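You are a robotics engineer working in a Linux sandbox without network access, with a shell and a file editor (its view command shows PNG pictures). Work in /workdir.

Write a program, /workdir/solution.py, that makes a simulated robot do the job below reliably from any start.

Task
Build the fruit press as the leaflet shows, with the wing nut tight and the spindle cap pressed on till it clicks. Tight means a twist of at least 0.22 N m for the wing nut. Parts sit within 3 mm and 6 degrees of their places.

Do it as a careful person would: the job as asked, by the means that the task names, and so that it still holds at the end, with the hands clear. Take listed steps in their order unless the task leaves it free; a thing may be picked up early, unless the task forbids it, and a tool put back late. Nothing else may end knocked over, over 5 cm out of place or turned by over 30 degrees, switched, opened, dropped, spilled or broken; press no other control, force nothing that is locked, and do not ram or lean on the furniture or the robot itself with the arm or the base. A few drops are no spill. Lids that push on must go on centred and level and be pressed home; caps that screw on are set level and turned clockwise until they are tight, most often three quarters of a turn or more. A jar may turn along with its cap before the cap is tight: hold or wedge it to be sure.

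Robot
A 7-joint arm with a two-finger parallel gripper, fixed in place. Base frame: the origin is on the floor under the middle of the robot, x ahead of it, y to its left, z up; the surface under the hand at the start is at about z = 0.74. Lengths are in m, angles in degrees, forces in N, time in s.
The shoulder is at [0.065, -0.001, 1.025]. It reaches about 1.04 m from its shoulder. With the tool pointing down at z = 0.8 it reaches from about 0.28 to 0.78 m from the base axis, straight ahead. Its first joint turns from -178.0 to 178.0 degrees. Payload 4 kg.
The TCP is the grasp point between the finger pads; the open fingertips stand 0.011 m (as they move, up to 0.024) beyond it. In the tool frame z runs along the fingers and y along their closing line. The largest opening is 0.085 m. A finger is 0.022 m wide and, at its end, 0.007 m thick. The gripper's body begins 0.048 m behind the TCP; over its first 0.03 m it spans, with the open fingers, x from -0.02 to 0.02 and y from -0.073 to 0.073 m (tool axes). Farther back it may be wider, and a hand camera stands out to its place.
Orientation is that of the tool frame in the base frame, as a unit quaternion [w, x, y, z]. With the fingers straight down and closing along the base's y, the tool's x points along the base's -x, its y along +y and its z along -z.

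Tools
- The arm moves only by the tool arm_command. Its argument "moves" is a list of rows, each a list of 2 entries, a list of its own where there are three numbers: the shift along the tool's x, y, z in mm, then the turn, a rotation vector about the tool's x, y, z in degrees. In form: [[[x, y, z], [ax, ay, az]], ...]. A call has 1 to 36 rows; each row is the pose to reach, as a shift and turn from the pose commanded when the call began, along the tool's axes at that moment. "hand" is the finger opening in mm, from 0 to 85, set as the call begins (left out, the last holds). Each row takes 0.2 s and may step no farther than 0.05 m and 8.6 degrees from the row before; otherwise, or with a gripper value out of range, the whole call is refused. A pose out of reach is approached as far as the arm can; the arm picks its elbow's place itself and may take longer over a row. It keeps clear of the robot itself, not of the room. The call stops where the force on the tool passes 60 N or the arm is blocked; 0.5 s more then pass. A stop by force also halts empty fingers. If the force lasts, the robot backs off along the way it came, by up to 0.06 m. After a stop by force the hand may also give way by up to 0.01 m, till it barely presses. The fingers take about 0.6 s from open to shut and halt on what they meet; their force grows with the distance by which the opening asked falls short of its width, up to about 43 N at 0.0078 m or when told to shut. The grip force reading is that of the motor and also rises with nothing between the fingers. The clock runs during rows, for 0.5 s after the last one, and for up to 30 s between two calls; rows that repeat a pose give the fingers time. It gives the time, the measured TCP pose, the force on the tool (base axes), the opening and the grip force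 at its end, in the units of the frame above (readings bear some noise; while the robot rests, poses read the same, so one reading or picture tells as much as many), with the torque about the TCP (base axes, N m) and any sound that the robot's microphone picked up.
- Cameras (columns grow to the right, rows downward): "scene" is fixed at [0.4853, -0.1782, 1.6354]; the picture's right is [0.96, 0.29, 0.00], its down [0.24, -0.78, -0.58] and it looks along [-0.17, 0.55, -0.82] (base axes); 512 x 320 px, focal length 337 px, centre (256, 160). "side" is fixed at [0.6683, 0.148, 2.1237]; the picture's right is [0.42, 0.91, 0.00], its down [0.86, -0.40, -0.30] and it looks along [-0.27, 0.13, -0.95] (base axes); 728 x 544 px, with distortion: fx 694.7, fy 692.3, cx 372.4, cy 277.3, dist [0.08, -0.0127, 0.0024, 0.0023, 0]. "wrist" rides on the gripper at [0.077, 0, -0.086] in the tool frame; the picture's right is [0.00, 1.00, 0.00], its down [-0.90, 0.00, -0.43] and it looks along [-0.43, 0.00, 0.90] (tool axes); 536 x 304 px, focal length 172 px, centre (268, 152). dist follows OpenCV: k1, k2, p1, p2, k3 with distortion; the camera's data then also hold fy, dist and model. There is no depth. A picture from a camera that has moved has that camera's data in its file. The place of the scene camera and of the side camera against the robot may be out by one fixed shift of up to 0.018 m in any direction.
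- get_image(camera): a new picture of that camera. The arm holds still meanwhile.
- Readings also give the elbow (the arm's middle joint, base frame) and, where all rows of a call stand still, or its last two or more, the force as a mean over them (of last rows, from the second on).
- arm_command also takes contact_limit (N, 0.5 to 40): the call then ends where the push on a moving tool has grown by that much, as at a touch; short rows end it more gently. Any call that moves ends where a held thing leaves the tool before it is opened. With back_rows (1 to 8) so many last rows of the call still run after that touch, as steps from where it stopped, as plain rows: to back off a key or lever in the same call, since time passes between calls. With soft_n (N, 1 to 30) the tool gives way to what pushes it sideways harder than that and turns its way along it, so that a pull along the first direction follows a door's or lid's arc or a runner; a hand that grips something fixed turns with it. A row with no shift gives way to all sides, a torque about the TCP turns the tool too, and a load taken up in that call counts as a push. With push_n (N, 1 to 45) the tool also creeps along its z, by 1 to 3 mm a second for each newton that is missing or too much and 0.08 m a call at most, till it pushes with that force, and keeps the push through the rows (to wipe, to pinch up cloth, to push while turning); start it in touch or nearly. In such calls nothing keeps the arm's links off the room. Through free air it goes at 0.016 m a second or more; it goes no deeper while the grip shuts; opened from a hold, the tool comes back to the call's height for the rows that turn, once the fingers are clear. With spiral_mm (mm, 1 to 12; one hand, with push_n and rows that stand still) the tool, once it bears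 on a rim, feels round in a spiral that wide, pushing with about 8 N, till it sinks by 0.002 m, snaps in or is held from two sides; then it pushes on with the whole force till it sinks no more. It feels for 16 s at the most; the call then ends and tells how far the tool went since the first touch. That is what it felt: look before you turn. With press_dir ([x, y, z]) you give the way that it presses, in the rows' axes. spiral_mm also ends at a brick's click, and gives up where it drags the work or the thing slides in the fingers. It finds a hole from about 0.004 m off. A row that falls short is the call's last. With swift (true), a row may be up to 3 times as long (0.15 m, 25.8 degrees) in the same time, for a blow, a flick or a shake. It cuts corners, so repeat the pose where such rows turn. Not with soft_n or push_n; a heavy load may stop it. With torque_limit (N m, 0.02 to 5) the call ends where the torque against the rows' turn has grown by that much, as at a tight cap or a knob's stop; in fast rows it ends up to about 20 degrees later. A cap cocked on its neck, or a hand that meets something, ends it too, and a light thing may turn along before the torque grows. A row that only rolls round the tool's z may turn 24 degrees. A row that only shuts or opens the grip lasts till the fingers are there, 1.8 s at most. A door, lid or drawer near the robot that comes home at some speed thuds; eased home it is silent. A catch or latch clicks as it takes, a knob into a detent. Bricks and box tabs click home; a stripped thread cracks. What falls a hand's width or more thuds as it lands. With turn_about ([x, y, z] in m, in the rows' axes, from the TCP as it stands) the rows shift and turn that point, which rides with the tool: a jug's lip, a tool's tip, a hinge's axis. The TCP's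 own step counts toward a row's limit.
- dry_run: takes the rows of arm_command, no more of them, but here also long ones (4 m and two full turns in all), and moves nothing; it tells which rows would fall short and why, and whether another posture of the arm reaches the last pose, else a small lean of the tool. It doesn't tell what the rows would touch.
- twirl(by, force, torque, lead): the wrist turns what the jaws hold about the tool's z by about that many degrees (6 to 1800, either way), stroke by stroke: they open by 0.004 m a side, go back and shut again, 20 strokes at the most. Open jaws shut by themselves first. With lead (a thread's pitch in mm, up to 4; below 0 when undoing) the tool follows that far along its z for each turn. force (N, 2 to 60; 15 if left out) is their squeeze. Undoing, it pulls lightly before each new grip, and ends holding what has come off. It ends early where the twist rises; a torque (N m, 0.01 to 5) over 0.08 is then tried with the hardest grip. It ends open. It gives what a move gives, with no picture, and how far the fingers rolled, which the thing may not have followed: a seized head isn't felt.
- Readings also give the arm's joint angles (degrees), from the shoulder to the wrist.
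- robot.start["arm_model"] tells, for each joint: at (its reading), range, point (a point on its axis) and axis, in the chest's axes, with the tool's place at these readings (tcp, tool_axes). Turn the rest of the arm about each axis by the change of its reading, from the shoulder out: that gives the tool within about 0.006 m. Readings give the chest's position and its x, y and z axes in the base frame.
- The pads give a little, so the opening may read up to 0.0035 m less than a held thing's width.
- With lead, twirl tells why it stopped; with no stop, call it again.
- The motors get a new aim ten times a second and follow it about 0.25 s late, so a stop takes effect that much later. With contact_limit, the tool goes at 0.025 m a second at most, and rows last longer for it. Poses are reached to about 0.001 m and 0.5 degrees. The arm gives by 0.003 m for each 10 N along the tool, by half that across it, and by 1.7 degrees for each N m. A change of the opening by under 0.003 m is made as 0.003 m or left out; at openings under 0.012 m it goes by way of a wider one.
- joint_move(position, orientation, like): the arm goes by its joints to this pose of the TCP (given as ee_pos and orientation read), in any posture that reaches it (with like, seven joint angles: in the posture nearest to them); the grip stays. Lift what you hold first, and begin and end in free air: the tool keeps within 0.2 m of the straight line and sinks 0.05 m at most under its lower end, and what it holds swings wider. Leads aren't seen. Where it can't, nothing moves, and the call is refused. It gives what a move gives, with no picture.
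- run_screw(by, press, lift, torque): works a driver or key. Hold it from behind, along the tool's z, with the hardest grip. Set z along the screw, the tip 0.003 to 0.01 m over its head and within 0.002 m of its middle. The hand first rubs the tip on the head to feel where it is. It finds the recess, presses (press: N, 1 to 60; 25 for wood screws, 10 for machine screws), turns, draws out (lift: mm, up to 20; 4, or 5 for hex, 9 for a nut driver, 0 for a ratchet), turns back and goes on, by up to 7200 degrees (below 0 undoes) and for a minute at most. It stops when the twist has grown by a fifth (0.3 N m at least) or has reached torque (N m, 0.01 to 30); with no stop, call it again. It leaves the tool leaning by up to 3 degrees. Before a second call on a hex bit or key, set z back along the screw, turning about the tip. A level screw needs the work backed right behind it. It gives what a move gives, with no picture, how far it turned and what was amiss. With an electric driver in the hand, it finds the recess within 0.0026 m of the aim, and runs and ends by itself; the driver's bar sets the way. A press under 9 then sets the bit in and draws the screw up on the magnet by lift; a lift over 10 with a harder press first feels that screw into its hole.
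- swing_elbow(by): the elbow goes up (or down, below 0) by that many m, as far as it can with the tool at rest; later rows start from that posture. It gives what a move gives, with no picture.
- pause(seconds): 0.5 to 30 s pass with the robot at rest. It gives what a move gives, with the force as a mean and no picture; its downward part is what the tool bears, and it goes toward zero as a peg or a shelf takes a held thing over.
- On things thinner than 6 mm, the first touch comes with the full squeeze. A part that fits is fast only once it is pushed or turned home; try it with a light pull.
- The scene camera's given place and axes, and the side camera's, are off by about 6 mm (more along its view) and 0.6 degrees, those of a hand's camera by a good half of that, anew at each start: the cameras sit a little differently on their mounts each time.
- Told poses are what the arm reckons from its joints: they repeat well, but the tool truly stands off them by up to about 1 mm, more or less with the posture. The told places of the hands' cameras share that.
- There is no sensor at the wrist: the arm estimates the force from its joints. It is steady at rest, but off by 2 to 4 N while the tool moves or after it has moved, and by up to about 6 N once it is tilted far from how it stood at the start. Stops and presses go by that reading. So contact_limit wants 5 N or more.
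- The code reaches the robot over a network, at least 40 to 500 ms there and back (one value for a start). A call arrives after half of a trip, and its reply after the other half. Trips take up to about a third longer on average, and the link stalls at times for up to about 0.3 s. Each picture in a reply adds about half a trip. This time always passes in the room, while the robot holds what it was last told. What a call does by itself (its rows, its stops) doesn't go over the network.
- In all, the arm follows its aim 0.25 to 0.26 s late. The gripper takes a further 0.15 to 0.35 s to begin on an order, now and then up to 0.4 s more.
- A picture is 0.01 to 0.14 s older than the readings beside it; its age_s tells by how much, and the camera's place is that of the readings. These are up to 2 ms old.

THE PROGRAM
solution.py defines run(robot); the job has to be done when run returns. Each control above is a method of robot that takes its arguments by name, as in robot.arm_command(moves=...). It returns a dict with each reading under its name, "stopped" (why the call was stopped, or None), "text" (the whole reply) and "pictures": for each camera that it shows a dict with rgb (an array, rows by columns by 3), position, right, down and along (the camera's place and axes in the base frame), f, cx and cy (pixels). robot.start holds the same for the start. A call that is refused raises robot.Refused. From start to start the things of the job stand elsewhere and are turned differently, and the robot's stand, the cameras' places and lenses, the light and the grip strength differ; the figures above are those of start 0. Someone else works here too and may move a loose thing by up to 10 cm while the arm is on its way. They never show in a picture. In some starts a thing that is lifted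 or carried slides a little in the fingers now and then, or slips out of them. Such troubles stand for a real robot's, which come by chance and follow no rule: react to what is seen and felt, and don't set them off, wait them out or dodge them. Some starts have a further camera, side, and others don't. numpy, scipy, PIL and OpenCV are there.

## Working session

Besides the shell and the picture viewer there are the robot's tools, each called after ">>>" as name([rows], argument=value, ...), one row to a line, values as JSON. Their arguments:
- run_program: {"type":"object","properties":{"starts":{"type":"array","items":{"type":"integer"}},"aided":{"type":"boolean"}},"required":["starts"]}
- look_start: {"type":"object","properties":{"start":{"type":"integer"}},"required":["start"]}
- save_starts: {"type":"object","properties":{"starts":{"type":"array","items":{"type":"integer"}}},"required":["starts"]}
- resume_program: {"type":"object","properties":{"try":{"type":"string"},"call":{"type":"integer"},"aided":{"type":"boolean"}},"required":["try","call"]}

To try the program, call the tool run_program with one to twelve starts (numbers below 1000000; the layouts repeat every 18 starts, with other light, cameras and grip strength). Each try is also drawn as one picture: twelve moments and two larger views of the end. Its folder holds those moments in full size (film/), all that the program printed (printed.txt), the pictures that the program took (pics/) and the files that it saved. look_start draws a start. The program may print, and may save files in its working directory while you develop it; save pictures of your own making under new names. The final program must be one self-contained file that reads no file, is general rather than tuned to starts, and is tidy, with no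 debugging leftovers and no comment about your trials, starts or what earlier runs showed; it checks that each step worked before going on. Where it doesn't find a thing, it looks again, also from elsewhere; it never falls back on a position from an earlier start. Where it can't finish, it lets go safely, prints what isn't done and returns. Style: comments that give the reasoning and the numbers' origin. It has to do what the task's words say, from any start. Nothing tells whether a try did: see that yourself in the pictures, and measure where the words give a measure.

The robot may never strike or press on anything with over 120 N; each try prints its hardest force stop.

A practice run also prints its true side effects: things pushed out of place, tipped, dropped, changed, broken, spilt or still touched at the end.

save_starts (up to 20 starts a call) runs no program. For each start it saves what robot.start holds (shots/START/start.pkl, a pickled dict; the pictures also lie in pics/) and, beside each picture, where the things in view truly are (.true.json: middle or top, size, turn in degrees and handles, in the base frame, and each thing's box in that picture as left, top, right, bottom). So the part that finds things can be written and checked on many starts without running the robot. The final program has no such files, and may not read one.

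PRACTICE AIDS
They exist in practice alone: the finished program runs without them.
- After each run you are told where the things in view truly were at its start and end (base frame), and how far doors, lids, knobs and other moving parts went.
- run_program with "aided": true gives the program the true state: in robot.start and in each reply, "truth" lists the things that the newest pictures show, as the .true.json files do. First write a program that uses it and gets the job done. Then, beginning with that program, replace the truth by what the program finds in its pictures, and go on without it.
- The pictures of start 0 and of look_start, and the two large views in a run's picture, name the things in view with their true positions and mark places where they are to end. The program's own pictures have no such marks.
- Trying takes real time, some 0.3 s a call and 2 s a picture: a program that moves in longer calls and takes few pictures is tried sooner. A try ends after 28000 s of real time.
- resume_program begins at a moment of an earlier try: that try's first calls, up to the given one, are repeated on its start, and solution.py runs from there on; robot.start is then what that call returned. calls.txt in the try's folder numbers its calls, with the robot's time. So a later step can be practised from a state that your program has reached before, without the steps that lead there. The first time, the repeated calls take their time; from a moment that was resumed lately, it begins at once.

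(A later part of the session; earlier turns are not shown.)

```bash
cd /workdir; cat src/p1* src/p2*
```

```text
"""Builds the fruit press as its leaflet shows.

Order of the leaflet: drain disc, six staves on the side away from the spout, the other six,
hoop, pressing plate, block (across the spout's direction), thrust collar, wing nut, cap.

Everything is found with the wrist camera.  A sweep over the bench finds the parts by colour and
shape; just before each grip and each insertion a close picture is matched to the parts' edges.
Grips and paths are chosen against a model of the hand, the arm's reach and all things seen.

Lengths are in m and angles in degrees.  Poses are 4 x 4 matrices in the base frame.
"""
import copy
import functools
from typing import NamedTuple

import cv2
import numpy as np
from numpy.linalg import inv, norm
from scipy.ndimage import distance_transform_edt
from scipy.optimize import linear_sum_assignment
from scipy.spatial import KDTree
from scipy.spatial.transform import Rotation

X, Y, Z = np.eye(3)


# ---------------------------------------------------------------------------------------- poses

def shift(x=0.0, y=0.0, z=0.0):
    T = np.eye(4)
    T[:3, 3] = x, y, z
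    return T


def spin(axis, angle=1.0):
    T = np.eye(4)
    T[:3, :3] = cv2.Rodrigues(np.radians(angle) * np.asarray(axis, float))[0]
    return T


def about(point, T):
    """The motion T, made about a point instead of the origin."""
    return shift(*point) @ T @ shift(*-np.asarray(point))


def nudge(x):
    """A small motion from three shifts and a rotation vector."""
    return shift(*x[:3]) @ spin(x[3:6])


def nudges(x):
    """The same for many rows of six at once."""
    T = np.tile(np.eye(4), (len(x), 1, 1))
    T[:, :3, :3], T[:, :3, 3] = Rotation.from_rotvec(x[:, 3:], degrees=True).as_matrix(), x[:, :3]
    return T


def raised(T, rise):
    return shift(z=rise) @ T


def carry(T, points):
    return np.asarray(points) @ T[:3, :3].T + T[:3, 3]


def turn_between(A, B):
    """Rotation vector from pose A to pose B, in A's axes."""
    return Rotation.from_matrix(A[:3, :3].T @ B[:3, :3]).as_rotvec(degrees=True)


def apart(A, B):
    return norm(A[:3, 3] - B[:3, 3])


def wrap(angle, period=360):
    return (angle + period / 2) % period - period / 2


def bearing(v):
    return np.degrees(np.arctan2(v[1], v[0]))


def toward(angle):
    return np.array([np.cos(np.radians(angle)), np.sin(np.radians(angle)), 0.0])


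def tilt_of(T):
    return np.degrees(np.arccos(np.clip(T[2, 2], -1, 1)))


def tipping(a, b):
    """The shortest rotation vector that takes the unit vector a to b."""
    axis = np.cross(a, b)
    return axis / max(norm(axis), 1e-12) * np.degrees(np.arctan2(norm(axis), a @ b))


def first(items):
    return items[0]


def steps(low, high, step):
    """Middles of equal pieces, none longer than step, from low to high."""
    n = max(1, int(np.ceil((high - low) / step)))
    return low + (np.arange(n) + 0.5) * (high - low) / n


def ticks(low, high, step):
    """Evenly spaced values from low to high, both included, no more than step apart."""
    return np.linspace(low, high, max(1, int(np.ceil(abs(high - low) / step - 1e-9))) + 1)


def grid(*axes):
    return np.stack(np.meshgrid(*axes, indexing="ij"), -1).reshape(-1, len(axes))


def circle(radius, z, step):
    a = steps(0, 2 * np.pi, min(0.5, step / max(radius, 1e-6)))
    return np.c_[radius * np.cos(a), radius * np.sin(a), np.full(len(a), z)]


# --------------------------------------------------------------------------------------- solids
# Things are lists of boxes and tubes.  The same solids give the edges to match in a picture,
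# tell what hides what, and keep the hand off things.

class Solid:
    SKIN = 0.0003    # a solid must not hide its own edges, so rays meet it this much inside
    hollow = False   # a pocket or bore: only its mouth is seen, and it is in nothing's way

    def moved(self, T):
        other = copy.copy(self)
        other.set(T @ self.at)
        return other

    def set(self, at):
        self.at, self.back = at, inv(at)
        extent = abs(at[:3, :3]) @ self.corner
        self.low, self.high = at[:3, 3] - extent, at[:3, 3] + extent

    def distance(self, points):
        q = self.outside(carry(self.back, points))
        return norm(np.maximum(q, 0), axis=-1) + np.minimum(q.max(-1), 0)

    def meets(self, eye, rays):
        """The multiple of each ray from the eye at which it enters the solid; inf if it misses."""
        rays = rays @ self.at[:3, :3]
        return self.entry(carry(self.back, eye), np.where(abs(rays) < 1e-9, 1e-9, rays))

    def edges(self, eye, step):
        points, along = self.local_edges(carry(self.back, eye), step)
        return carry(self.at, points), along @ self.at[:3, :3].T

    def surface(self, step):
        return carry(self.at, self.local_surface(step))


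class Box(Solid):
    def __init__(self, size, at, colour=None, hollow=False):
        self.half = self.corner = np.array(size) / 2
        self.colour, self.hollow, self.bound = colour, hollow, norm(self.half)
        self.set(at)

    def outside(self, p):
        return abs(p) - self.half

    def entry(self, eye, rays):
        half = self.half - self.SKIN
        a, b = (-half - eye) / rays, (half - eye) / rays
        enter = np.maximum(np.minimum(a, b).max(1), 0)
        return np.where(enter < np.maximum(a, b).min(1), enter, np.inf)

    def local_edges(self, eye, step):
        points, along = [], []
        for k, half in enumerate(self.half):
            axes = [[-h, h] for h in self.half]
            axes[k] = steps(-half + 0.0015, half - 0.0015, step)   # corners are blurred
            points.append(grid(*axes))
            along.append(np.tile(np.eye(3)[k], (len(points[-1]), 1)))
        points, along = np.vstack(points), np.vstack(along)
        keep = (points[:, 2] == self.half[2]) | (not self.hollow)
        return points[keep], along[keep]

    def local_surface(self, step):
        p = grid(*[ticks(-h, h, step) for h in self.half])
        return p[(abs(p) > self.half - 1e-9).any(1)]


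class Tube(Solid):
    """A cylinder along z, with or without a bore."""

    def __init__(self, radius, low, high, colour=None, bore=0.0, hollow=False, at=shift()):
        self.radius, self.bore, self.half = radius, bore, (high - low) / 2
        self.colour, self.hollow, self.bound = colour, hollow, np.hypot(radius, self.half)
        self.corner = np.array([radius, radius, self.half])
        self.set(at @ shift(z=(low + high) / 2))

    def outside(self, p):
        r = np.hypot(p[..., 0], p[..., 1])
        side = np.maximum(r - self.radius, self.bore - r) if self.bore else r - self.radius
        return np.stack([side, abs(p[..., 2]) - self.half], -1)

    def entry(self, eye, rays):
        def within(radius):
            a = (rays[:, :2] ** 2).sum(1)
            middle = -(rays[:, :2] @ eye[:2]) / a
            half = np.sqrt(np.maximum(middle ** 2 - (eye[:2] @ eye[:2] - radius ** 2) / a, 0))
            return middle - half, middle + half

        ends = (np.array([[-1], [1]]) * (self.half - self.SKIN) - eye[2]) / rays[:, 2]
        enter, leave = within(self.radius - self.SKIN)
        enter = np.maximum(np.maximum(enter, ends.min(0)), 0)
        open_from, open_to = within(self.bore + self.SKIN if self.bore else 0)
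        enter = np.where((enter > open_from) & (enter < open_to), open_to, enter)
        return np.where(enter < np.minimum(leave, ends.max(0)), enter, np.inf)

    def local_edges(self, eye, step):
        rims = [(self.radius, self.half)]
        if not self.hollow:
            rims += [(self.radius, -self.half)] + [(self.bore, s * self.half) for s in (1, -1) if self.bore]
        points = np.vstack([circle(r, z, step) for r, z in rims])
        along = np.cross(Z, points)
        along /= norm(along, axis=1)[:, None]
        if not self.hollow and norm(eye[:2]) > self.radius and self.half > 0.003:
            # the two lines where the side turns away from the eye
            opening = np.degrees(np.arccos(self.radius / norm(eye[:2])))
            heights = steps(-self.half + 0.0015, self.half - 0.0015, step)[:, None] * Z
            for side in (1, -1):
                points = np.vstack([points, self.radius * toward(bearing(eye) + side * opening) + heights])
                along = np.vstack([along, np.tile(Z, (len(heights), 1))])
        return points, along

    def local_surface(self, step):
        rings = [(r, z) for r in ticks(self.bore, self.radius, step) for z in (-self.half, self.half)]
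        rings += [(self.radius, z) for z in ticks(-self.half, self.half, step)[1:-1]]
        return np.vstack([circle(r, z, step) for r, z in rings])


def placed(shape, T):
    return [solid.moved(T) for solid in shape]


def painted(shape):
    """The solids by whose colour a thing is known: the first, and those like it."""
    return [solid for solid in shape if solid.colour == shape[0].colour]


def in_sight(solids, eye, rays):
    """The solids that may be met by a bundle of rays: those near the cone that holds it."""
    rays = rays / norm(rays, axis=1)[:, None]
    axis = rays.sum(0) / norm(rays.sum(0))
    cone = np.arccos((rays @ axis).min().clip(-1, 1))
    ways = np.array([s.at[:3, 3] - eye for s in solids]).reshape(-1, 3)
    far = norm(ways, axis=1)
    off = far * np.sin((np.arccos((ways @ axis / far).clip(-1, 1)) - cone).clip(0, np.pi / 2))
    return [s for s, miss in zip(solids, off) if miss < s.bound and not s.hollow]


def hidden(points, eye, solids):
    out = np.zeros(len(points), bool)
    for solid in in_sight(solids, eye, points - eye) if len(points) else ():
        out |= solid.meets(eye, points - eye) < 1
    return out


# ------------------------------------------------------------------------------ the press's kit
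# Sizes were measured in close pictures and by touch.  Each thing's origin is the middle of its
# underside, with z up when it stands as it does in the press.

BENCH = 0.74
SLOT_CIRCLE, SLOT_MOUTH, SLOT_FLOOR = 0.058, 0.056, 0.042
BASKET_TOP, SPINDLE_TOP = 0.137, 0.215
STAVE = np.array([0.010, 0.022, 0.095])   # x is its thickness, which is radial in the press
RACK_PITCH, RACK_FLOOR, RACK_TOP = 0.044, 0.006, 0.022

# Places of the staves in the stand's frame, whose -y is the spout.  The leaflet begins with
# the first six.
SLOTS = [spin(Z, 30 * k) @ shift(SLOT_CIRCLE, 0, SLOT_FLOOR) for k in range(12)]
POCKETS = [shift((k - 2.5) * RACK_PITCH, 0, RACK_FLOOR) for k in range(6)]


def socket(seat, depth=SLOT_MOUTH - SLOT_FLOOR):
    """The hole for a stave, with 0.5 mm of play all round."""
    return Box((0.011, 0.023, depth), seat @ shift(z=depth / 2), hollow=True)


def mouth(radius, at):
    """Where a bore opens, toward at's z."""
    return Tube(radius, -0.005, 0, hollow=True, at=at)


SHAPES = {
    "stand": [Tube(0.092, 0.030, 0.060, "red", bore=0.0885),
              Tube(0.0885, 0.030, 0.040, "red"),
              Tube(0.070, 0.040, SLOT_MOUTH, "red", bore=0.048),
              Box((0.024, 0.028, 0.012), shift(0, -0.106, 0.044), "red"),
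              Tube(0.005, 0.040, SPINDLE_TOP)] + [socket(s) for s in SLOTS],
    "leaflet": [Box((0.330, 0.416, 0.004), shift(z=0.147) @ spin(Y, -60))],
    "rack": [Box((0.264, 0.053, RACK_TOP), shift(z=RACK_TOP / 2), "pale")] + [socket(p, RACK_TOP - RACK_FLOOR) for p in POCKETS],
    "stave": [Box(STAVE - chamfer, shift(z=STAVE[2] / 2), "wood") for chamfer in ((0, 0, 0.003), (0.003, 0.003, 0))],
    "disc": [Tube(0.045, 0, 0.003, "pale"), Tube(0.012, 0.003, 0.024, "pale", bore=0.0065)],
    "hoop": [Tube(0.0688, 0, 0.016, "red", bore=0.065), Tube(0.0683, 0.013, 0.0165, "red", bore=0.0537)],
    "plate": [Tube(0.012, 0.015, 0.085, "black", bore=0.0065), Tube(0.050, 0, 0.015, "wood")],
    "block": [Box((0.080, 0.032, 0.020), shift(z=0.010), "wood"), mouth(0.0065, shift(z=0.020)), mouth(0.0065, spin(X, 180))],
    "collar": [Tube(0.016, 0, 0.010, "brass", bore=0.0065)],
    "nut": [Tube(0.012, 0, 0.016, "black", bore=0.0063)]
    + [Box((0.021, 0.007, 0.015), spin(Z, a) @ shift(0.020, 0, 0.014) @ spin(Y, -58), "black") for a in (0, 180)],
    "cap": [Tube(0.0105, 0, 0.0155, "yellow"), Tube(0.006, 0.019, 0.020, "yellow"), mouth(0.0055, spin(X, 180))],
}


@functools.cache
def skin_of(name, step=0.002):
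    """Points all over a thing."""
    return np.vstack([s.surface(step) for s in SHAPES[name] if not s.hollow])


def middle_of(name):
    return (skin_of(name).min(0) + skin_of(name).max(0)) / 2


def lying(name, turn):
    """The pose of a thing turned like that, on a surface, with its middle over the origin."""
    x, y, _ = carry(turn, middle_of(name))
    return shift(-x, -y, -carry(turn, skin_of(name))[:, 2].min()) @ turn


# The ways in which each part rests squarely on the bench.
UPRIGHT, ON_SIDE, ON_FACE, UPSIDE_DOWN = shift(), spin(X, 90), spin(Y, 90), spin(X, 180)
LIES = {name: [lying(name, turn) for turn in turns] for name, turns in {
    "stave": (ON_FACE, ON_SIDE), "disc": (UPRIGHT, UPSIDE_DOWN), "hoop": (UPRIGHT, ON_SIDE, UPSIDE_DOWN),
    "plate": (UPRIGHT,), "block": (UPRIGHT, ON_SIDE), "collar": (UPRIGHT, ON_SIDE),
    "nut": (UPRIGHT, ON_SIDE, UPSIDE_DOWN), "cap": (UPRIGHT, ON_SIDE, UPSIDE_DOWN)}.items()}


# ------------------------------------------------------------------------------------- the hand

CAMERA = np.array([0.077, 0, -0.086])   # in the tool frame


def fingertip(gap):
    """How far the tips stand beyond the TCP.  The fingers swing on links 57 mm long, which
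    gives the stated 11 mm when open and 24 mm when shut."""
    return np.sqrt(0.0571 ** 2 - (gap / 2 - 0.0055) ** 2) - 0.0328


def hand_shape(gap):
    """The gripper, its camera and the wrist in the tool frame, as seen in the fixed cameras."""
    def box(x, y, z):
        return Box([b - a for a, b in (x, y, z)], shift(*[(a + b) / 2 for a, b in (x, y, z)]))

    def link(a, b, width):
        run = np.subtract(b, a)
        at = shift(0, *np.add(a, b) / 2) @ spin(X, np.degrees(np.arctan2(run[1], run[0])))
        return Box((width, norm(run) + 0.008, 0.012), at)

    y, tip = gap / 2, fingertip(gap)
    swing = np.radians(40.4) - np.arcsin((y - 0.0055) / 0.0571)
    knee = 0.0306 + 0.0317 * np.cos(swing - 0.12), -0.0838 + 0.0317 * np.sin(swing - 0.12)
    finger = [box((-0.011, 0.011), (y, y + 0.007), (tip - 0.0375, tip)),
              box((-0.0065, 0.0065), (y + 0.007, y + 0.013), (tip - 0.0375, tip - 0.006)),
              link((y + 0.0072, tip - 0.0445), (y + 0.0251, tip - 0.051), 0.027),
              link((0.0127, -0.0773), (y + 0.0072, tip - 0.0445), 0.039),
              link((y + 0.0251, tip - 0.051), knee, 0.027),
              link((0.0306, -0.0838), knee, 0.027)]
    body = [box((-0.02, 0.02), (-0.02, 0.02), (-0.078, -0.048)),
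            box((-0.03, 0.03), (-0.0375, 0.0375), (-0.096, -0.078)),
            Tube(0.0375, -0.140, -0.096), Tube(0.047, -0.355, -0.140),
            box((-0.054, -0.033), (-0.017, 0.017), (-0.125, -0.085)),
            box((0.0375, 0.079), (-0.045, 0.045), (-0.178, -0.128)),
            box((0.0675, 0.0975), (-0.022, 0.022), (-0.128, -0.083))]
    return finger + placed(finger, spin(Z, 180)) + body


def hand_in_view(gap):
    """What of the hand its own camera sees: the fingers and the palm."""
    return hand_shape(gap)[:14]
```

```bash
cd /workdir; cat src/p3*
```

```text
# --------------------------------------------------------------------------------------- vision

def ramp(v, zero, one):
    return np.clip((v - zero) / (one - zero), 0, 1)


def colour_maps(rgb, patch):
    """How much each pixel looks like each material, from 0 to 1.

    Light and colour cast vary, so colours are log ratios against the bench's wood.  The limits
    lie midway between what the materials and the bench show.  patch is a piece of the bench,
    in px, that is much larger than a stave.
    """
    log = np.log(cv2.GaussianBlur(rgb.astype(np.float32), (0, 0), 0.6) + 8)
    tones = np.stack([log[..., 0] - log[..., 1], log[..., 1] - log[..., 2], log[..., 1]], -1)
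    orange = (abs(tones - (0.29, 0.6, 5.0)) < (0.17, 0.3, 0.8)).all(-1)
    bench = np.median(tones[orange], 0) if orange.sum() > 3000 else (0.29, 0.45, 5.0)
    red, yellow, light = np.moveaxis(tones - bench, -1, 0)
    maps = {
        "red": ramp(red - yellow, 0.5, 0.75) * ramp(red, -0.05, 0.1) * ramp(light, -2.6, -2.2),
        "black": np.maximum(ramp(light, -0.5, -0.9) * ramp(red + yellow, 0.15, -0.15), ramp(light, -1.4, -1.8) * ramp(red, 0.5, 0.35)),
        "wood": ramp(red, 0.08, 0.2) * ramp(red, 0.8, 0.6) * ramp(yellow, -0.28, -0.15) * ramp(light, -0.05, -0.35),
        "pale": ramp(red + yellow, -0.22, -0.38) * ramp(red, -0.08, -0.16) * ramp(light, -0.8, -0.5),
        "yellow": ramp(yellow - 2 * red, 0.25, 0.5) * ramp(yellow, -0.05, 0.15),
        "bench": ramp(np.hypot(red, 0.7 * yellow), 0.24, 0.14) * ramp(light, -1.0, -0.6),
    }
    # Oak that faces the light is only 0.055 ruddier than the bench round it.  Shadows and grain
    # change this mix of the three tones least, by about 0.01.
    timber = ramp(red, -0.16, -0.1) * ramp(yellow - 0.2 * red, -0.28, -0.18) * ramp(red - yellow, 0.6, 0.45) * ramp(light, -2.6, -2.2)
    ruddy, usual = cv2.GaussianBlur(red - 0.32 * yellow + 0.15 * light, (0, 0), 0.7), 0
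    for limit in (0.08, 0.03, 0.03):
        weight = timber * (ruddy - usual < limit)
        usual = cv2.blur(ruddy * weight, (patch, patch)) / (cv2.blur(weight, (patch, patch)) + 0.05)
    maps["wood"] = np.maximum(maps["wood"], timber * ramp(ruddy - usual, 0.015, 0.04))
    gleam = ramp(red, -0.08, -0.16) * ramp(light, 0.05, 0.25) * ramp(yellow - red, -0.15, 0)
    mirrored_bench = ramp(yellow - red, 0.08, 0.25) * ramp(yellow, 0.25, 0.4)
    maps["brass"] = np.max([maps["yellow"], gleam, mirrored_bench], 0)
    return {name: m.astype(np.float32) for name, m in maps.items()}


def sample(image, uv, method=cv2.INTER_LINEAR):
    """The image's values at any array of pixel positions; 0 outside it."""
    flat = uv.reshape(-1, 2).astype(np.float32)
    rows = np.pad(flat, ((0, -len(flat) % 1024), (0, 0))).reshape(-1, 1024, 2)
    values = cv2.remap(image, rows, None, method)
    return values.reshape(-1, *image.shape[2:])[:len(flat)].reshape(uv.shape[:-1] + image.shape[2:])


class View:
    """One picture of the wrist camera, with where the camera and the hand were."""

    def __init__(self, picture, tool, gap, mount):
        self.rgb, self.tool, self.gap = np.asarray(picture["rgb"]), tool, gap
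        self.told = shift(*picture["position"])
        axes = np.array([picture[k] for k in ("right", "down", "along")], float).T
        self.told[:3, :3] = Rotation.from_matrix(axes).as_matrix()
        self.focal = np.array([picture["f"], picture.get("fy", picture["f"])])
        self.centre = np.array([picture["cx"], picture["cy"]]) - 0.5   # told from the pixel's corner
        self.linear = ((self.rgb / 255.0) ** 2.2).astype(np.float32)   # edges blur evenly in linear light
        self.colours, self.kept = colour_maps(self.rgb, int(0.12 * picture["f"] / (self.told[2, 3] - BENCH))), {}
        self.hand = placed(hand_in_view(gap), tool)
        self.remount(mount)
        self.clear = cv2.erode(self.free_of(self.hand), np.ones((9, 9)), borderValue=0)

    def remount(self, mount):
        """mount: how the camera really sits against where it is told to be."""
        self.pose = self.told @ nudge(mount)
        self.eye = self.pose[:3, 3]

    def project(self, points):
        q = (points - self.eye) @ self.pose[:3, :3]
        return self.focal * q[..., :2] / np.maximum(q[..., 2:], 1e-3) + self.centre

    def rays(self, uv):
        return np.c_[(uv - self.centre) / self.focal, np.ones(len(uv))] @ self.pose[:3, :3].T

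    def free_of(self, solids):
        """1 for the pixels outside the solids' outlines, 0 for those inside."""
        free = np.ones(self.rgb.shape[:2], np.float32)
        for solid in solids:
            corners = solid.surface(0.05)
            corners = corners[(corners - self.eye) @ self.pose[:3, 2] > 0.01]
            if len(corners):
                cv2.fillConvexPoly(free, cv2.convexHull(self.project(corners).round().astype(np.int32)), 0)
        return free

    def expect(self, solids, colour):
        """What the known solids leave to be explained.  Per pixel: how far along the camera's axis
        the first of them is (10 m for none), likeness to the colour, and whether that tells anything."""
        size = self.rgb.shape[1::-1]
        depth, telling = np.full(size[::-1], 10, np.float32), np.ones(size[::-1], np.float32)
        for solid in solids:
            uv = self.project(grid(*zip(solid.low, solid.high)))
            (left, top), (right, bottom) = (np.clip(a, 0, size).astype(int) for a in (uv.min(0), uv.max(0) + 1))
            box = np.s_[top:bottom, left:right]
            meets = solid.meets(self.eye, self.rays(grid(np.arange(left, right), np.arange(top, bottom)))).reshape(right - left, bottom - top).T
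            telling[box][meets < depth[box]] = solid.colour not in (colour, None)   # steel and print show any colour
            depth[box] = np.minimum(depth[box], meets)
        seen = self.colours[colour]
        if colour == "wood":   # before something known, oak need not differ from the bench
            seen = np.maximum(seen, self.colours["bench"] * (cv2.dilate(depth, np.ones((5, 5))) < 10))
        return depth, seen, cv2.erode(telling, np.ones((3, 3)))

    def probe_map(self, colour, known=()):
        """Per pixel: likeness to the colour, likeness to the bench, and being neither the hand
        nor one of the known solids."""
        free = self.clear * self.free_of(known)
        return np.dstack([self.colours[colour] * free, self.colours["bench"] * free, free])

    def slopes(self):
        """Per pixel, the products xx, xy and yy of the colours' relative slopes."""
        if "slopes" not in self.kept:
            log = np.log(cv2.GaussianBlur(self.linear, (0, 0), 0.8) + 0.01)
            dy, dx = np.gradient(log, axis=(0, 1))
            self.kept["slopes"] = np.dstack([(a * b).mean(2) for a, b in ((dx, dx), (dx, dy), (dy, dy))])
        return self.kept["slopes"]

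    def edges(self, solids, around):
        """Points on the solids' edges that this picture shows, and the edges' directions."""
        step = max(0.002, 2.5 * norm(solids[0].at[:3, 3] - self.eye) / self.focal[0])   # some 2.5 px
        points, along = (np.vstack(a) for a in zip(*[s.edges(self.eye, step) for s in solids]))
        uv = self.project(points)
        keep = ((uv > 6) & (uv < np.array(self.rgb.shape[1::-1]) - 7)).all(1)
        keep &= norm(self.project(points + 0.001 * along) - uv, axis=1) > 0.1   # not seen end-on
        keep[keep] = ~hidden(points[keep], self.eye, solids + around + self.hand)
        return points[keep], along[keep]

    def across(self, points, along):
        uv = self.project(points)
        run = self.project(points + 1e-4 * along) - uv
        return uv, run[:, ::-1] * (-1, 1) / norm(run, axis=1)[:, None]

    def contrast(self, uv, normal, offsets):
        """Relative change of colour over 1.5 px along the normals, at offsets 0.5 px apart."""
        line = np.arange(offsets[0] - 0.75, offsets[-1] + 1, 0.5)[:, None] * normal[:, None] + uv[:, None]
        side = normal[:, None, ::-1] * (-0.6, 0.6)
        profile = sum(sample(self.linear, line + s * side, cv2.INTER_CUBIC) for s in (-1, 1)) / 2
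        return norm(profile[:, 3:] - profile[:, :-3], axis=2), norm(profile, axis=2)

    def snap(self, points, along, span):
        """For each edge point, the clearest edge of the picture within span px across it."""
        uv, normal = self.across(points, along)
        offsets = np.arange(-span - 0.5, span + 0.75, 0.5)
        change, level = self.contrast(uv, normal, offsets)
        before, here, after = change[:, :-2], change[:, 1:-1], change[:, 2:]
        strength = here / (np.maximum(level[:, 1:-4], level[:, 4:-1]) + 0.01) * (here >= before) * (here > after)
        best = (strength * np.exp(-0.5 * (offsets[1:-1] / span) ** 2)).argmax(1)
        a, b, c, strength = (m[np.arange(len(uv)), best] for m in (before, here, after, strength))
        offset = offsets[1:-1][best] + np.clip(0.25 * (a - c) / np.minimum(a - 2 * b + c, -1e-9), -0.5, 0.5)
        # wood grain and noise stay under a contrast of 0.1
        return uv + offset[:, None] * normal, normal, ramp(strength, 0.06, 0.25)


def solve(misses, x, spread, scale, worth):
    """A few steps of robust least squares.  misses(x) gives px errors and their weights; spread
    is how far each unknown is believed to lie from 0, and scale the error that counts as large.
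    Points of one edge err alike, so all together count as no more than worth separate ones."""
    for _ in range(3):
        error, weight = misses(x)
        slope = np.stack([(misses(x + 0.01 * d)[0] - error) / 0.01 for d in np.diag(spread) if d.any()], 1)
        weight = weight / (1 + (error / scale) ** 2) * min(1, worth / len(error)) / 0.5 ** 2   # a point is good to 0.5 px
        free = spread > 0
        normal = slope.T @ (slope * weight[:, None]) + np.eye(free.sum())
        x = x.copy()
        x[free] -= spread[free] * np.linalg.solve(normal, slope.T @ (weight * error) + x[free] / spread[free])
    error, weight = misses(x)
    return x, np.mean((weight > 0.3) & (abs(error) < 0.7))


def fit(views, shape, T, spread, around=(), pivot=None, spans=(3, 2, 1.5)):
    """Moves a thing from the pose T till its edges lie on the pictures' edges.

    spread tells how far it may be off along and about the axes of the frame pivot.
    Gives the pose and the share of its visible edges that were matched.
    """
    pivot = shift(*T[:3, 3]) if pivot is None else pivot
    local, spread, x, share = inv(pivot) @ T, np.array(spread, float), np.zeros(6), 0.0
    for span in spans:
        now = pivot @ nudge(x) @ local
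        matches = []
        for view in views:
            points, along = view.edges(placed(shape, now), list(around))
            if len(points) > 5:
                matches.append((view, carry(inv(now), points), *view.snap(points, along, span)))
        if not matches:
            return T, 0.0

        def misses(x):
            pose = pivot @ nudge(x) @ local
            error = [((v.project(carry(pose, p)) - uv) * n).sum(1) for v, p, uv, n, _ in matches]
            return np.concatenate(error), np.concatenate([m[4] for m in matches])

        x, share = solve(misses, x, spread, span / 4, 40 * len(matches))
    return pivot @ nudge(x) @ local, share


def align(views, shape, T, tries, around=()):
    """Of the poses in tries, all near T, the one that lays the most edge points on edges.
    It brings a thing close enough for fit()."""
    score = np.zeros(len(tries))
    for view in views:
        points, along = view.edges(placed(shape, T), list(around))
        if len(points) > 5:
            points, along = (a[::1 + len(a) // 150] for a in (points, along))
            normal = view.across(points, along)[1]
            tried = carry(inv(T), points) @ tries[:, :3, :3].transpose(0, 2, 1) + tries[:, None, :3, 3]
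            slopes = sample(view.slopes(), view.project(tried))
            energy = (slopes * np.c_[normal[:, 0] ** 2, 2 * normal.prod(1), normal[:, 1] ** 2]).sum(-1)
            strength = np.sqrt(np.maximum(energy, 0))
            score += (strength / (strength + 0.12)).sum(1)
    return tries[score.argmax()] if score.any() else T


def variants(T, pivot, *axes):
    """T, moved along and about the axes of the frame pivot by all mixes of the six lists of values."""
    return pivot @ nudges(grid(*map(np.atleast_1d, axes))) @ inv(pivot) @ T


def nearby(T, reach, turn=0.0, middle=None):
    """Poses round T: level shifts up to reach, with turns up to turn about the vertical through middle."""
    shifts = np.linspace(-reach, reach, 13)
    return variants(T, shift(*(T[:3, 3] if middle is None else middle)), shifts, shifts, 0, 0, 0, np.linspace(-turn, turn, 13 if turn else 1))


def refit(views, shape, T, tries, spread, around=(), pivot=None):
    """Fits a thing from T, or from one of the poses in tries if that matches clearly better."""
    stayed, moved = (fit(views, shape, P, spread, around, pivot) for P in (T, align(views, shape, T, tries, around)))
    return moved if moved[1] > stayed[1] + 0.08 else stayed


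STAND_MARKS = [socket(s) for s in SLOTS] + [Tube(r, 0.04, SLOT_MOUTH, hollow=True) for r in (0.048, 0.070)]
SPINDLE_END = Tube(0.005, 0.19, SPINDLE_TOP)


def calibrate(views, T):
    """Finds how the camera sits on its mount, and the stand's pose, from views all round it."""
    stand = SHAPES["stand"]
    # At first every view places the stand for itself, as they disagree by the mount's error.
    poses = [align([v], STAND_MARKS, T, nearby(T, 0.010, 6), placed(stand, T)) for v in views]
    poses = [fit([v], STAND_MARKS, P, (0.004,) * 3 + (0, 0, 4), placed(stand, P))[0] for v, P in zip(views, poses)]
    # The mount is stated to be off by some 3 mm and 0.35 degrees.
    spread, x = np.array([0.003] * 3 + [0.4] * 3 + [0.01, 0.01, 0.0003, 0.05, 0.05, 5]), np.zeros(12)
    for stage, (span, scale) in enumerate(((2, 5), (2, 1), (3, 1), (3, 0.7), (2, 0.5), (1.5, 0.4))):
        # The spindle's end is much nearer than the slots, which tells a shift from a turn.
        marks, matches = STAND_MARKS + [SPINDLE_END] * (stage > 1), []
        for view, pose in zip(views, poses):
            points, along = view.edges(placed(marks, pose), placed(stand, pose))
            if len(points) > 5:
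                matches.append((view, carry(inv(pose), points), *view.snap(points, along, span)))

        def misses(x):
            error = []
            for view, points, uv, normal, _ in matches:
                view.remount(x[:6])
                error.append(((view.project(carry(T @ nudge(x[6:]), points)) - uv) * normal).sum(1))
            return np.concatenate(error), np.concatenate([m[4] for m in matches])

        x, share = solve(misses, x, spread, scale, np.inf)
        poses = [T @ nudge(x[6:])] * len(views)
    return x[:6], poses[0], share


def is_round(shape, T):
    return all(isinstance(s, Tube) for s in painted(shape)) and tilt_of(T) % 179 < 1


def spot(views, shape, places, known, turns=None):
    """The eight likeliest poses of an upright thing among places on the bench, by its colour alone."""
    solids = painted(shape)
    colour, size = solids[0].colour, max(s.bound + norm(s.at[:2, 3]) for s in solids)
    step = max(0.003, size / 14)
    inside = np.vstack([s.surface(step) for s in solids])
    inside = inside[~hidden(inside, 10 * Z, solids)]
    level = np.median(inside[:, 2])
    beside = grid(*[ticks(-size - 0.02, size + 0.02, step)] * 2, [level])
    away = KDTree(np.vstack([s.surface(0.002) for s in solids])[:, :2]).query(beside[:, :2])[0]
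    beside = beside[(away > 0.005) & (away < 0.007 + step)]
    inside, beside = (p[np.random.default_rng(0).permutation(len(p))[:60]] for p in (inside, beside))
    maps = [view.probe_map(colour, known) for view in views]

    def score(places, angle, n):
        total, weights = np.zeros(len(places)), np.zeros(len(places))
        for view, probes in zip(views, maps):
            on, off = (sample(probes, view.project(carry(spin(Z, angle), p[:n]) + places[:, None])).mean(1)
                       for p in (inside, beside))
            sight = view.eye - places
            weight = ramp(on[:, 2], 0.5, 0.9) * (sight[:, 2] / norm(sight, axis=1)) ** 4   # steep views hide least
            on, off = on / (on[:, 2:] + 1e-6), off / (off[:, 2:] + 1e-6)
            total += weight * (on[:, 0] * (0.6 + 0.4 * off[:, 1]) - 0.7 * off[:, 0])
            weights += weight
        return total / (weights + 0.03)

    if turns is None and not is_round(shape, UPRIGHT):
        turns = steps(0, 180, np.degrees(0.007 / size))
        middles = [sample(cv2.blur(m[..., 0], (5, 5)), v.project(places + level * Z)) for v, m in zip(views, maps)]
        places = places[np.max(middles, 0) > 0.15]
    turns = np.array([0.0] if turns is None else turns)
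    if not len(places):
        return []
    # A few probes at every place first, then all of them where those look promising.
    rough = np.max([score(places, a, 12) for a in turns[::3]], 0)
    places = places[np.argsort(-rough)[:1000]]
    scores = np.array([score(places, a, 60) for a in turns])
    angles, scores, found = turns[scores.argmax(0)], scores.max(0), []
    while len(found) < 8 and scores.max() > 0.1:
        best = scores.argmax()
        found.append(shift(*places[best]) @ spin(Z, angles[best]))
        scores[norm(places - places[best], axis=1) < 0.01 + 0.6 * norm(inside[:, :2], axis=1).max()] = 0
    return found


def likeness(views, shape, T, around=()):
    """How well a thing's outline holds its colour in and leaves it out beside, up to 1."""
    solids = placed(shape, T)
    coloured = painted(solids)
    skin, tally = np.vstack([s.surface(0.01) for s in coloured]), np.zeros((2, 3))
    before = list(around) + [s for s in solids if s.at[2, 3] > skin[:, 2].max()]
    for view in views:
        uv = view.project(skin)
        low, high = np.maximum(uv.min(0) - 8, 0), np.minimum(uv.max(0) + 8, view.rgb.shape[1::-1])
        if (high - low < 10).any():
            continue
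        axes = [np.arange(a, b, 1 + (high - low).max() // 90) for a, b in zip(low, high)]
        uv, size = grid(*axes), [len(a) for a in axes]
        rays, depths = view.rays(uv), norm(skin - view.eye, axis=1)
        rays /= norm(rays, axis=1)[:, None]
        mask = hidden(view.eye + rays * (depths.max() + 0.001), view.eye, coloured).reshape(size).astype(np.uint8)
        inside = cv2.erode(mask, np.ones((2, 2))).ravel() > 0
        beside = (cv2.dilate(mask, np.ones((9, 9))) > cv2.dilate(mask, np.ones((3, 3)))).ravel()
        values = sample(view.probe_map(shape[0].colour), uv)
        # Pixels tell nothing where something else is in front, or where the colour is to be seen anyway.
        others = in_sight(before, view.eye, rays)
        meets = np.array([np.full(len(uv), 10)] + [s.meets(view.eye, rays) for s in others])
        alike = np.uint8([0] + [s.colour in (shape[0].colour, None) for s in others])
        if shape[0].colour == "wood":
            backed = cv2.erode((meets.min(0) < 10).astype(np.uint8).reshape(size), np.ones((5, 5))).ravel()
            values[:, 0] = np.maximum(values[:, 0], values[:, 1] * backed)
        anyway = cv2.dilate(alike[meets.argmin(0)].reshape(size), np.ones((3, 3))).ravel()
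        values[(meets.min(0) < depths.mean()) | (anyway > 0)] = 0
        tally += values[inside].sum(0), values[beside].sum(0)
    (on, _, seen), (off, bench, near) = tally
    return on / (seen + 10) * (0.7 + 0.3 * bench / (near + 10)) - off / (near + 10)


def settle(views, shape, T, around=(), reach=0.006):
    """Refines the rough pose of a thing on the bench.  Gives the pose and a score: the mean of
    how well its edges and its colours match."""
    size, middle = max(s.bound + norm(s.at[:2, 3]) for s in shape), (T @ shape[0].at)[:3, 3]
    turn = 0 if is_round(shape, T) else min(15, np.degrees(4 * reach / size))
    T = align(views, shape, T, nearby(T, reach, turn, middle), around)
    T, share = fit(views, shape, T, (0.004, 0.004, 0, 0, 0, 4 * bool(turn)), around, shift(*middle))
    return T, (share + likeness(views, shape, T, around)) / 2


def find_spout(views, T, step, around=()):
    """The stand's slots repeat every 30 degrees and are faint from afar.  Its spout tells how it
    is turned; that is tried in steps from the pose T."""
    tray, spout = placed(SHAPES["stand"][:3], T), SHAPES["stand"][3:4]
    return max((T @ spin(Z, a) for a in range(0, 360, step)), key=lambda P: likeness(views, spout, P, tray + list(around)))


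def find_leaflet(views, places, turns):
    """The leaflet is too big to be seen whole.  Gives the pose in which the most of its outline
    is white just inside and not white just outside."""
    face = SHAPES["leaflet"][0]
    rim = grid(ticks(-1, 0.2, 0.15), ticks(-1, 1, 0.15), [0])
    rim = rim[(abs(rim) > 0.99).any(1)]
    inner, outer = (carry(face.at, rim * (face.half + margin)) for margin in (-0.01, 0.01))
    scores = np.zeros((len(turns), len(places)))
    for view in views:
        probes = view.probe_map("pale")
        for row, angle in zip(scores, turns):
            on, off = (sample(probes, view.project(carry(spin(Z, angle), p) + places[:, None])) for p in (inner, outer))
            row += ((on[..., 0] - off[..., 0]) * on[..., 2] * off[..., 2]).sum(1)
    turn, place = np.unravel_index(scores.argmax(), scores.shape)
    return shift(*places[place]) @ spin(Z, turns[turn])


class Evidence:
    """Where in space the pictures show a part's colour that no known thing accounts for.
    It finds a part however it has fallen."""

    def __init__(self, views, name, known, near, reach):
        self.views, self.name, self.shape, self.known = views, name, SHAPES[name], known
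        self.rng, self.cell = np.random.default_rng(0), max(0.002, reach / 60)
        self.low, high = (near[0] - reach, near[1] - reach, BENCH - 0.006), (near[0] + reach, near[1] + reach, BENCH + 0.245)
        axes = [np.arange(a, b, self.cell) for a, b in zip(self.low, high)]
        self.places = grid(*[ticks(a[0], a[-1], 0.004) for a in axes[:2]], [BENCH])
        self.cells = grid(*axes).reshape(*map(len, axes), 3)
        self.colour = self.vote(self.shape[0].colour)
        self.taken = self.cells[..., 2] < BENCH - 0.001
        for solid in known:
            box = tuple(slice(*np.searchsorted(a, (b, c))) for a, b, c in zip(axes, solid.low, solid.high))
            self.taken[box] |= solid.distance(self.cells[box]) < -0.001
        self.room = distance_transform_edt(~self.taken) * self.cell
        # Probes in the part's frame: in its coloured solids, 6 mm outside them, and on its skin.
        space = self.rng.uniform(skin_of(name).min(0) - 0.01, skin_of(name).max(0) + 0.01, (20000, 3))
        away = np.min([s.distance(space) for s in painted(self.shape)], 0)
        self.inside, self.beside = space[away < -0.001][:50], space[abs(away - 0.006) < 0.002][:50]
        self.skin, self.middle = self.rng.choice(skin_of(name), 50), self.inside.mean(0)
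        self.levers = np.radians(np.sqrt(self.inside.var(0) @ (1 - np.eye(3))))   # m per degree about each axis

    def vote(self, colour):
        """Per cell: 1 if all pictures show the colour there, 0 if none can tell, -1 if they show another."""
        votes, witnesses, square = 0.0, 1, np.ones((3, 3))
        for view in self.views:
            depth, coloured, telling = view.expect(self.known, colour)
            coloured = ramp(coloured, 0.1, 0.6)
            vote = coloured * cv2.erode(telling, square) - 1.5 * (1 - cv2.dilate(coloured, square))
            maps = sample(np.dstack([vote, cv2.erode(depth, square) * view.clear]), view.project(self.cells), cv2.INTER_NEAREST)
            seen = (self.cells - view.eye) @ view.pose[:3, 2] < maps[..., 1]
            votes, witnesses = votes + maps[..., 0] * seen, witnesses + seen
        return np.clip(1.25 * votes / witnesses, -1, 1)

    def at(self, values, poses, probes):
        """Per pose, the values at the probes."""
        index = np.rint((probes @ poses[:, :3, :3].transpose(0, 2, 1) + poses[:, None, :3, 3] - self.low) / self.cell)
        return values.ravel()[np.ravel_multi_index(np.moveaxis(index.astype(int), -1, 0), values.shape, mode="clip")]

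    def promise(self, poses):
        """Good poses fill the coloured space, have no more of it all round, and rest on
        something without reaching into it."""
        return (self.at(self.colour, poses, self.inside).mean(1) - 0.7 * self.at(self.colour, poses, self.beside).clip(0).mean(1)
                - 2 * self.at(self.taken, poses, 0.8 * self.skin + 0.2 * self.middle).mean(1)
                - ramp(self.at(self.room, poses, self.skin).min(1), 0.005, 0.025))

    def jiggled(self, poses, step, lie=None):
        """Each of the poses, moved at random by about step.  With lie, they turn about the vertical only."""
        moves = self.rng.normal(0, step, (len(poses), 6)) / np.r_[1, 1, 1, self.levers]
        if lie is not None:
            moves[:, 3:] = np.outer(moves[:, 3:] @ lie[2, :3], lie[2, :3])
        return poses @ shift(*self.middle) @ nudges(moves) @ shift(*-self.middle)

    def rough_poses(self, count, lie=None):
        """Random poses on the coloured cells, improved step by step.  Gives the best that differ."""
        seeds, n = self.cells[(self.colour > 0.3) & ~self.taken & (self.room < 0.06)], 40000
        if not len(seeds):
            return []
        poses = np.tile(np.eye(4), (n, 1, 1))
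        poses[:, :3, :3] = (Rotation.random(n, self.rng).as_matrix() if lie is None else
                            Rotation.from_rotvec(np.outer(self.rng.uniform(-np.pi, np.pi, n), Z)).as_matrix() @ lie[:3, :3])
        poses[:, :3, 3] = self.rng.choice(seeds, n) - (poses[:, :3, :3] @ self.rng.choice(self.inside, n)[..., None])[..., 0]
        poses = poses[np.argsort(-self.promise(poses))[:400 if lie is None else 150]]
        for step in np.geomspace(9 * self.levers.max() + 0.001, 0.0005, 14):
            tried = np.array([poses] + [self.jiggled(poses, step, lie) for _ in range(19)])
            scores = self.promise(tried.reshape(-1, 4, 4)).reshape(20, -1)
            poses, scores = tried[scores.argmax(0), np.arange(len(poses))], scores.max(0)
        found, outline = [], KDTree(skin_of(self.name))
        for T in poses[np.argsort(-scores)[:(scores > 0).sum()]]:
            if len(found) < count and all(outline.query(carry(inv(P) @ T, self.skin))[0].max() > 0.004 for P in found):
                found.append(T)
        return found

    def judge(self, T, share, seated=False):
        """The score of a fitted pose.  It takes edges and colour alike to score well."""
        score = np.sqrt(share * max(0, likeness(self.views, self.shape, T, self.known)))
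        score *= ramp(self.at(self.colour, T[None], self.inside).mean(), -0.2, 0.4)
        if seated:   # a seat holds a part in just this pose, which makes it likelier
            return max(score + 0.22, share - 0.25)
        # Known things may have been shoved a few mm by the fall.
        points = carry(T, skin_of(self.name, 0.004))
        room = min([points[:, 2].min() - BENCH] + [s.distance(points).min() + 0.003 for s in self.known
                                                   if (s.low < points.max(0) + 0.01).all() and (s.high > points.min(0) - 0.01).all()])
        return score - 0.3 * ramp(-room, 0.001, 0.008) - 0.3 * ramp(room, 0.006, 0.015)

    def fit_freely(self, T):
        T, share = fit(self.views, self.shape, T, (0.003,) * 3 + (8,) * 3, self.known, shift(*carry(T, self.middle)), (3, 3, 2, 1.5))
        return self.judge(T, share), T

    def fit_level(self, T):
        """Fits a part that lies level.  Lying squarely is likelier than any other one pose."""
        height, middle = carry(T, skin_of(self.name))[:, 2].min() - BENCH, carry(T, self.middle)
        on_bench, shifts = height < 0.007, ticks(-0.004, 0.004, 0.001)
        T = raised(T, -height * on_bench)
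        tries = variants(T, shift(*middle), shifts, shifts, 0 if on_bench else 1.5 * shifts, 0, 0, ticks(-8, 8, 2))
        spread = (0.003, 0.003, 0, 0, 0, 8) if on_bench else (0.003, 0.003, 0.003, 1, 1, 8)
        T, share = fit(self.views, self.shape, align(self.views, self.shape, T, tries, self.known), spread, self.known, shift(*middle))
        return self.judge(T, share) + 0.04, T

    def poses(self, hunches=()):
        """Scores and poses, best first."""
        found = [self.fit_freely(T) for T in self.rough_poses(12) + list(hunches)]
        for _ in range(3 * bool(found)):   # an edge is easily taken for its neighbour, so the best fit is shaken
            found += [self.fit_freely(T) for T in self.jiggled(np.array([max(found, key=first)[1]] * 8), 0.002)]
        for lie in LIES[self.name]:
            poses = self.rough_poses(4, lie) + [T @ lie for T in spot(self.views, placed(self.shape, lie), self.places, self.known)[:4]]
            found += [self.fit_level(T) for T in poses]
        return sorted(found, key=first, reverse=True)
```

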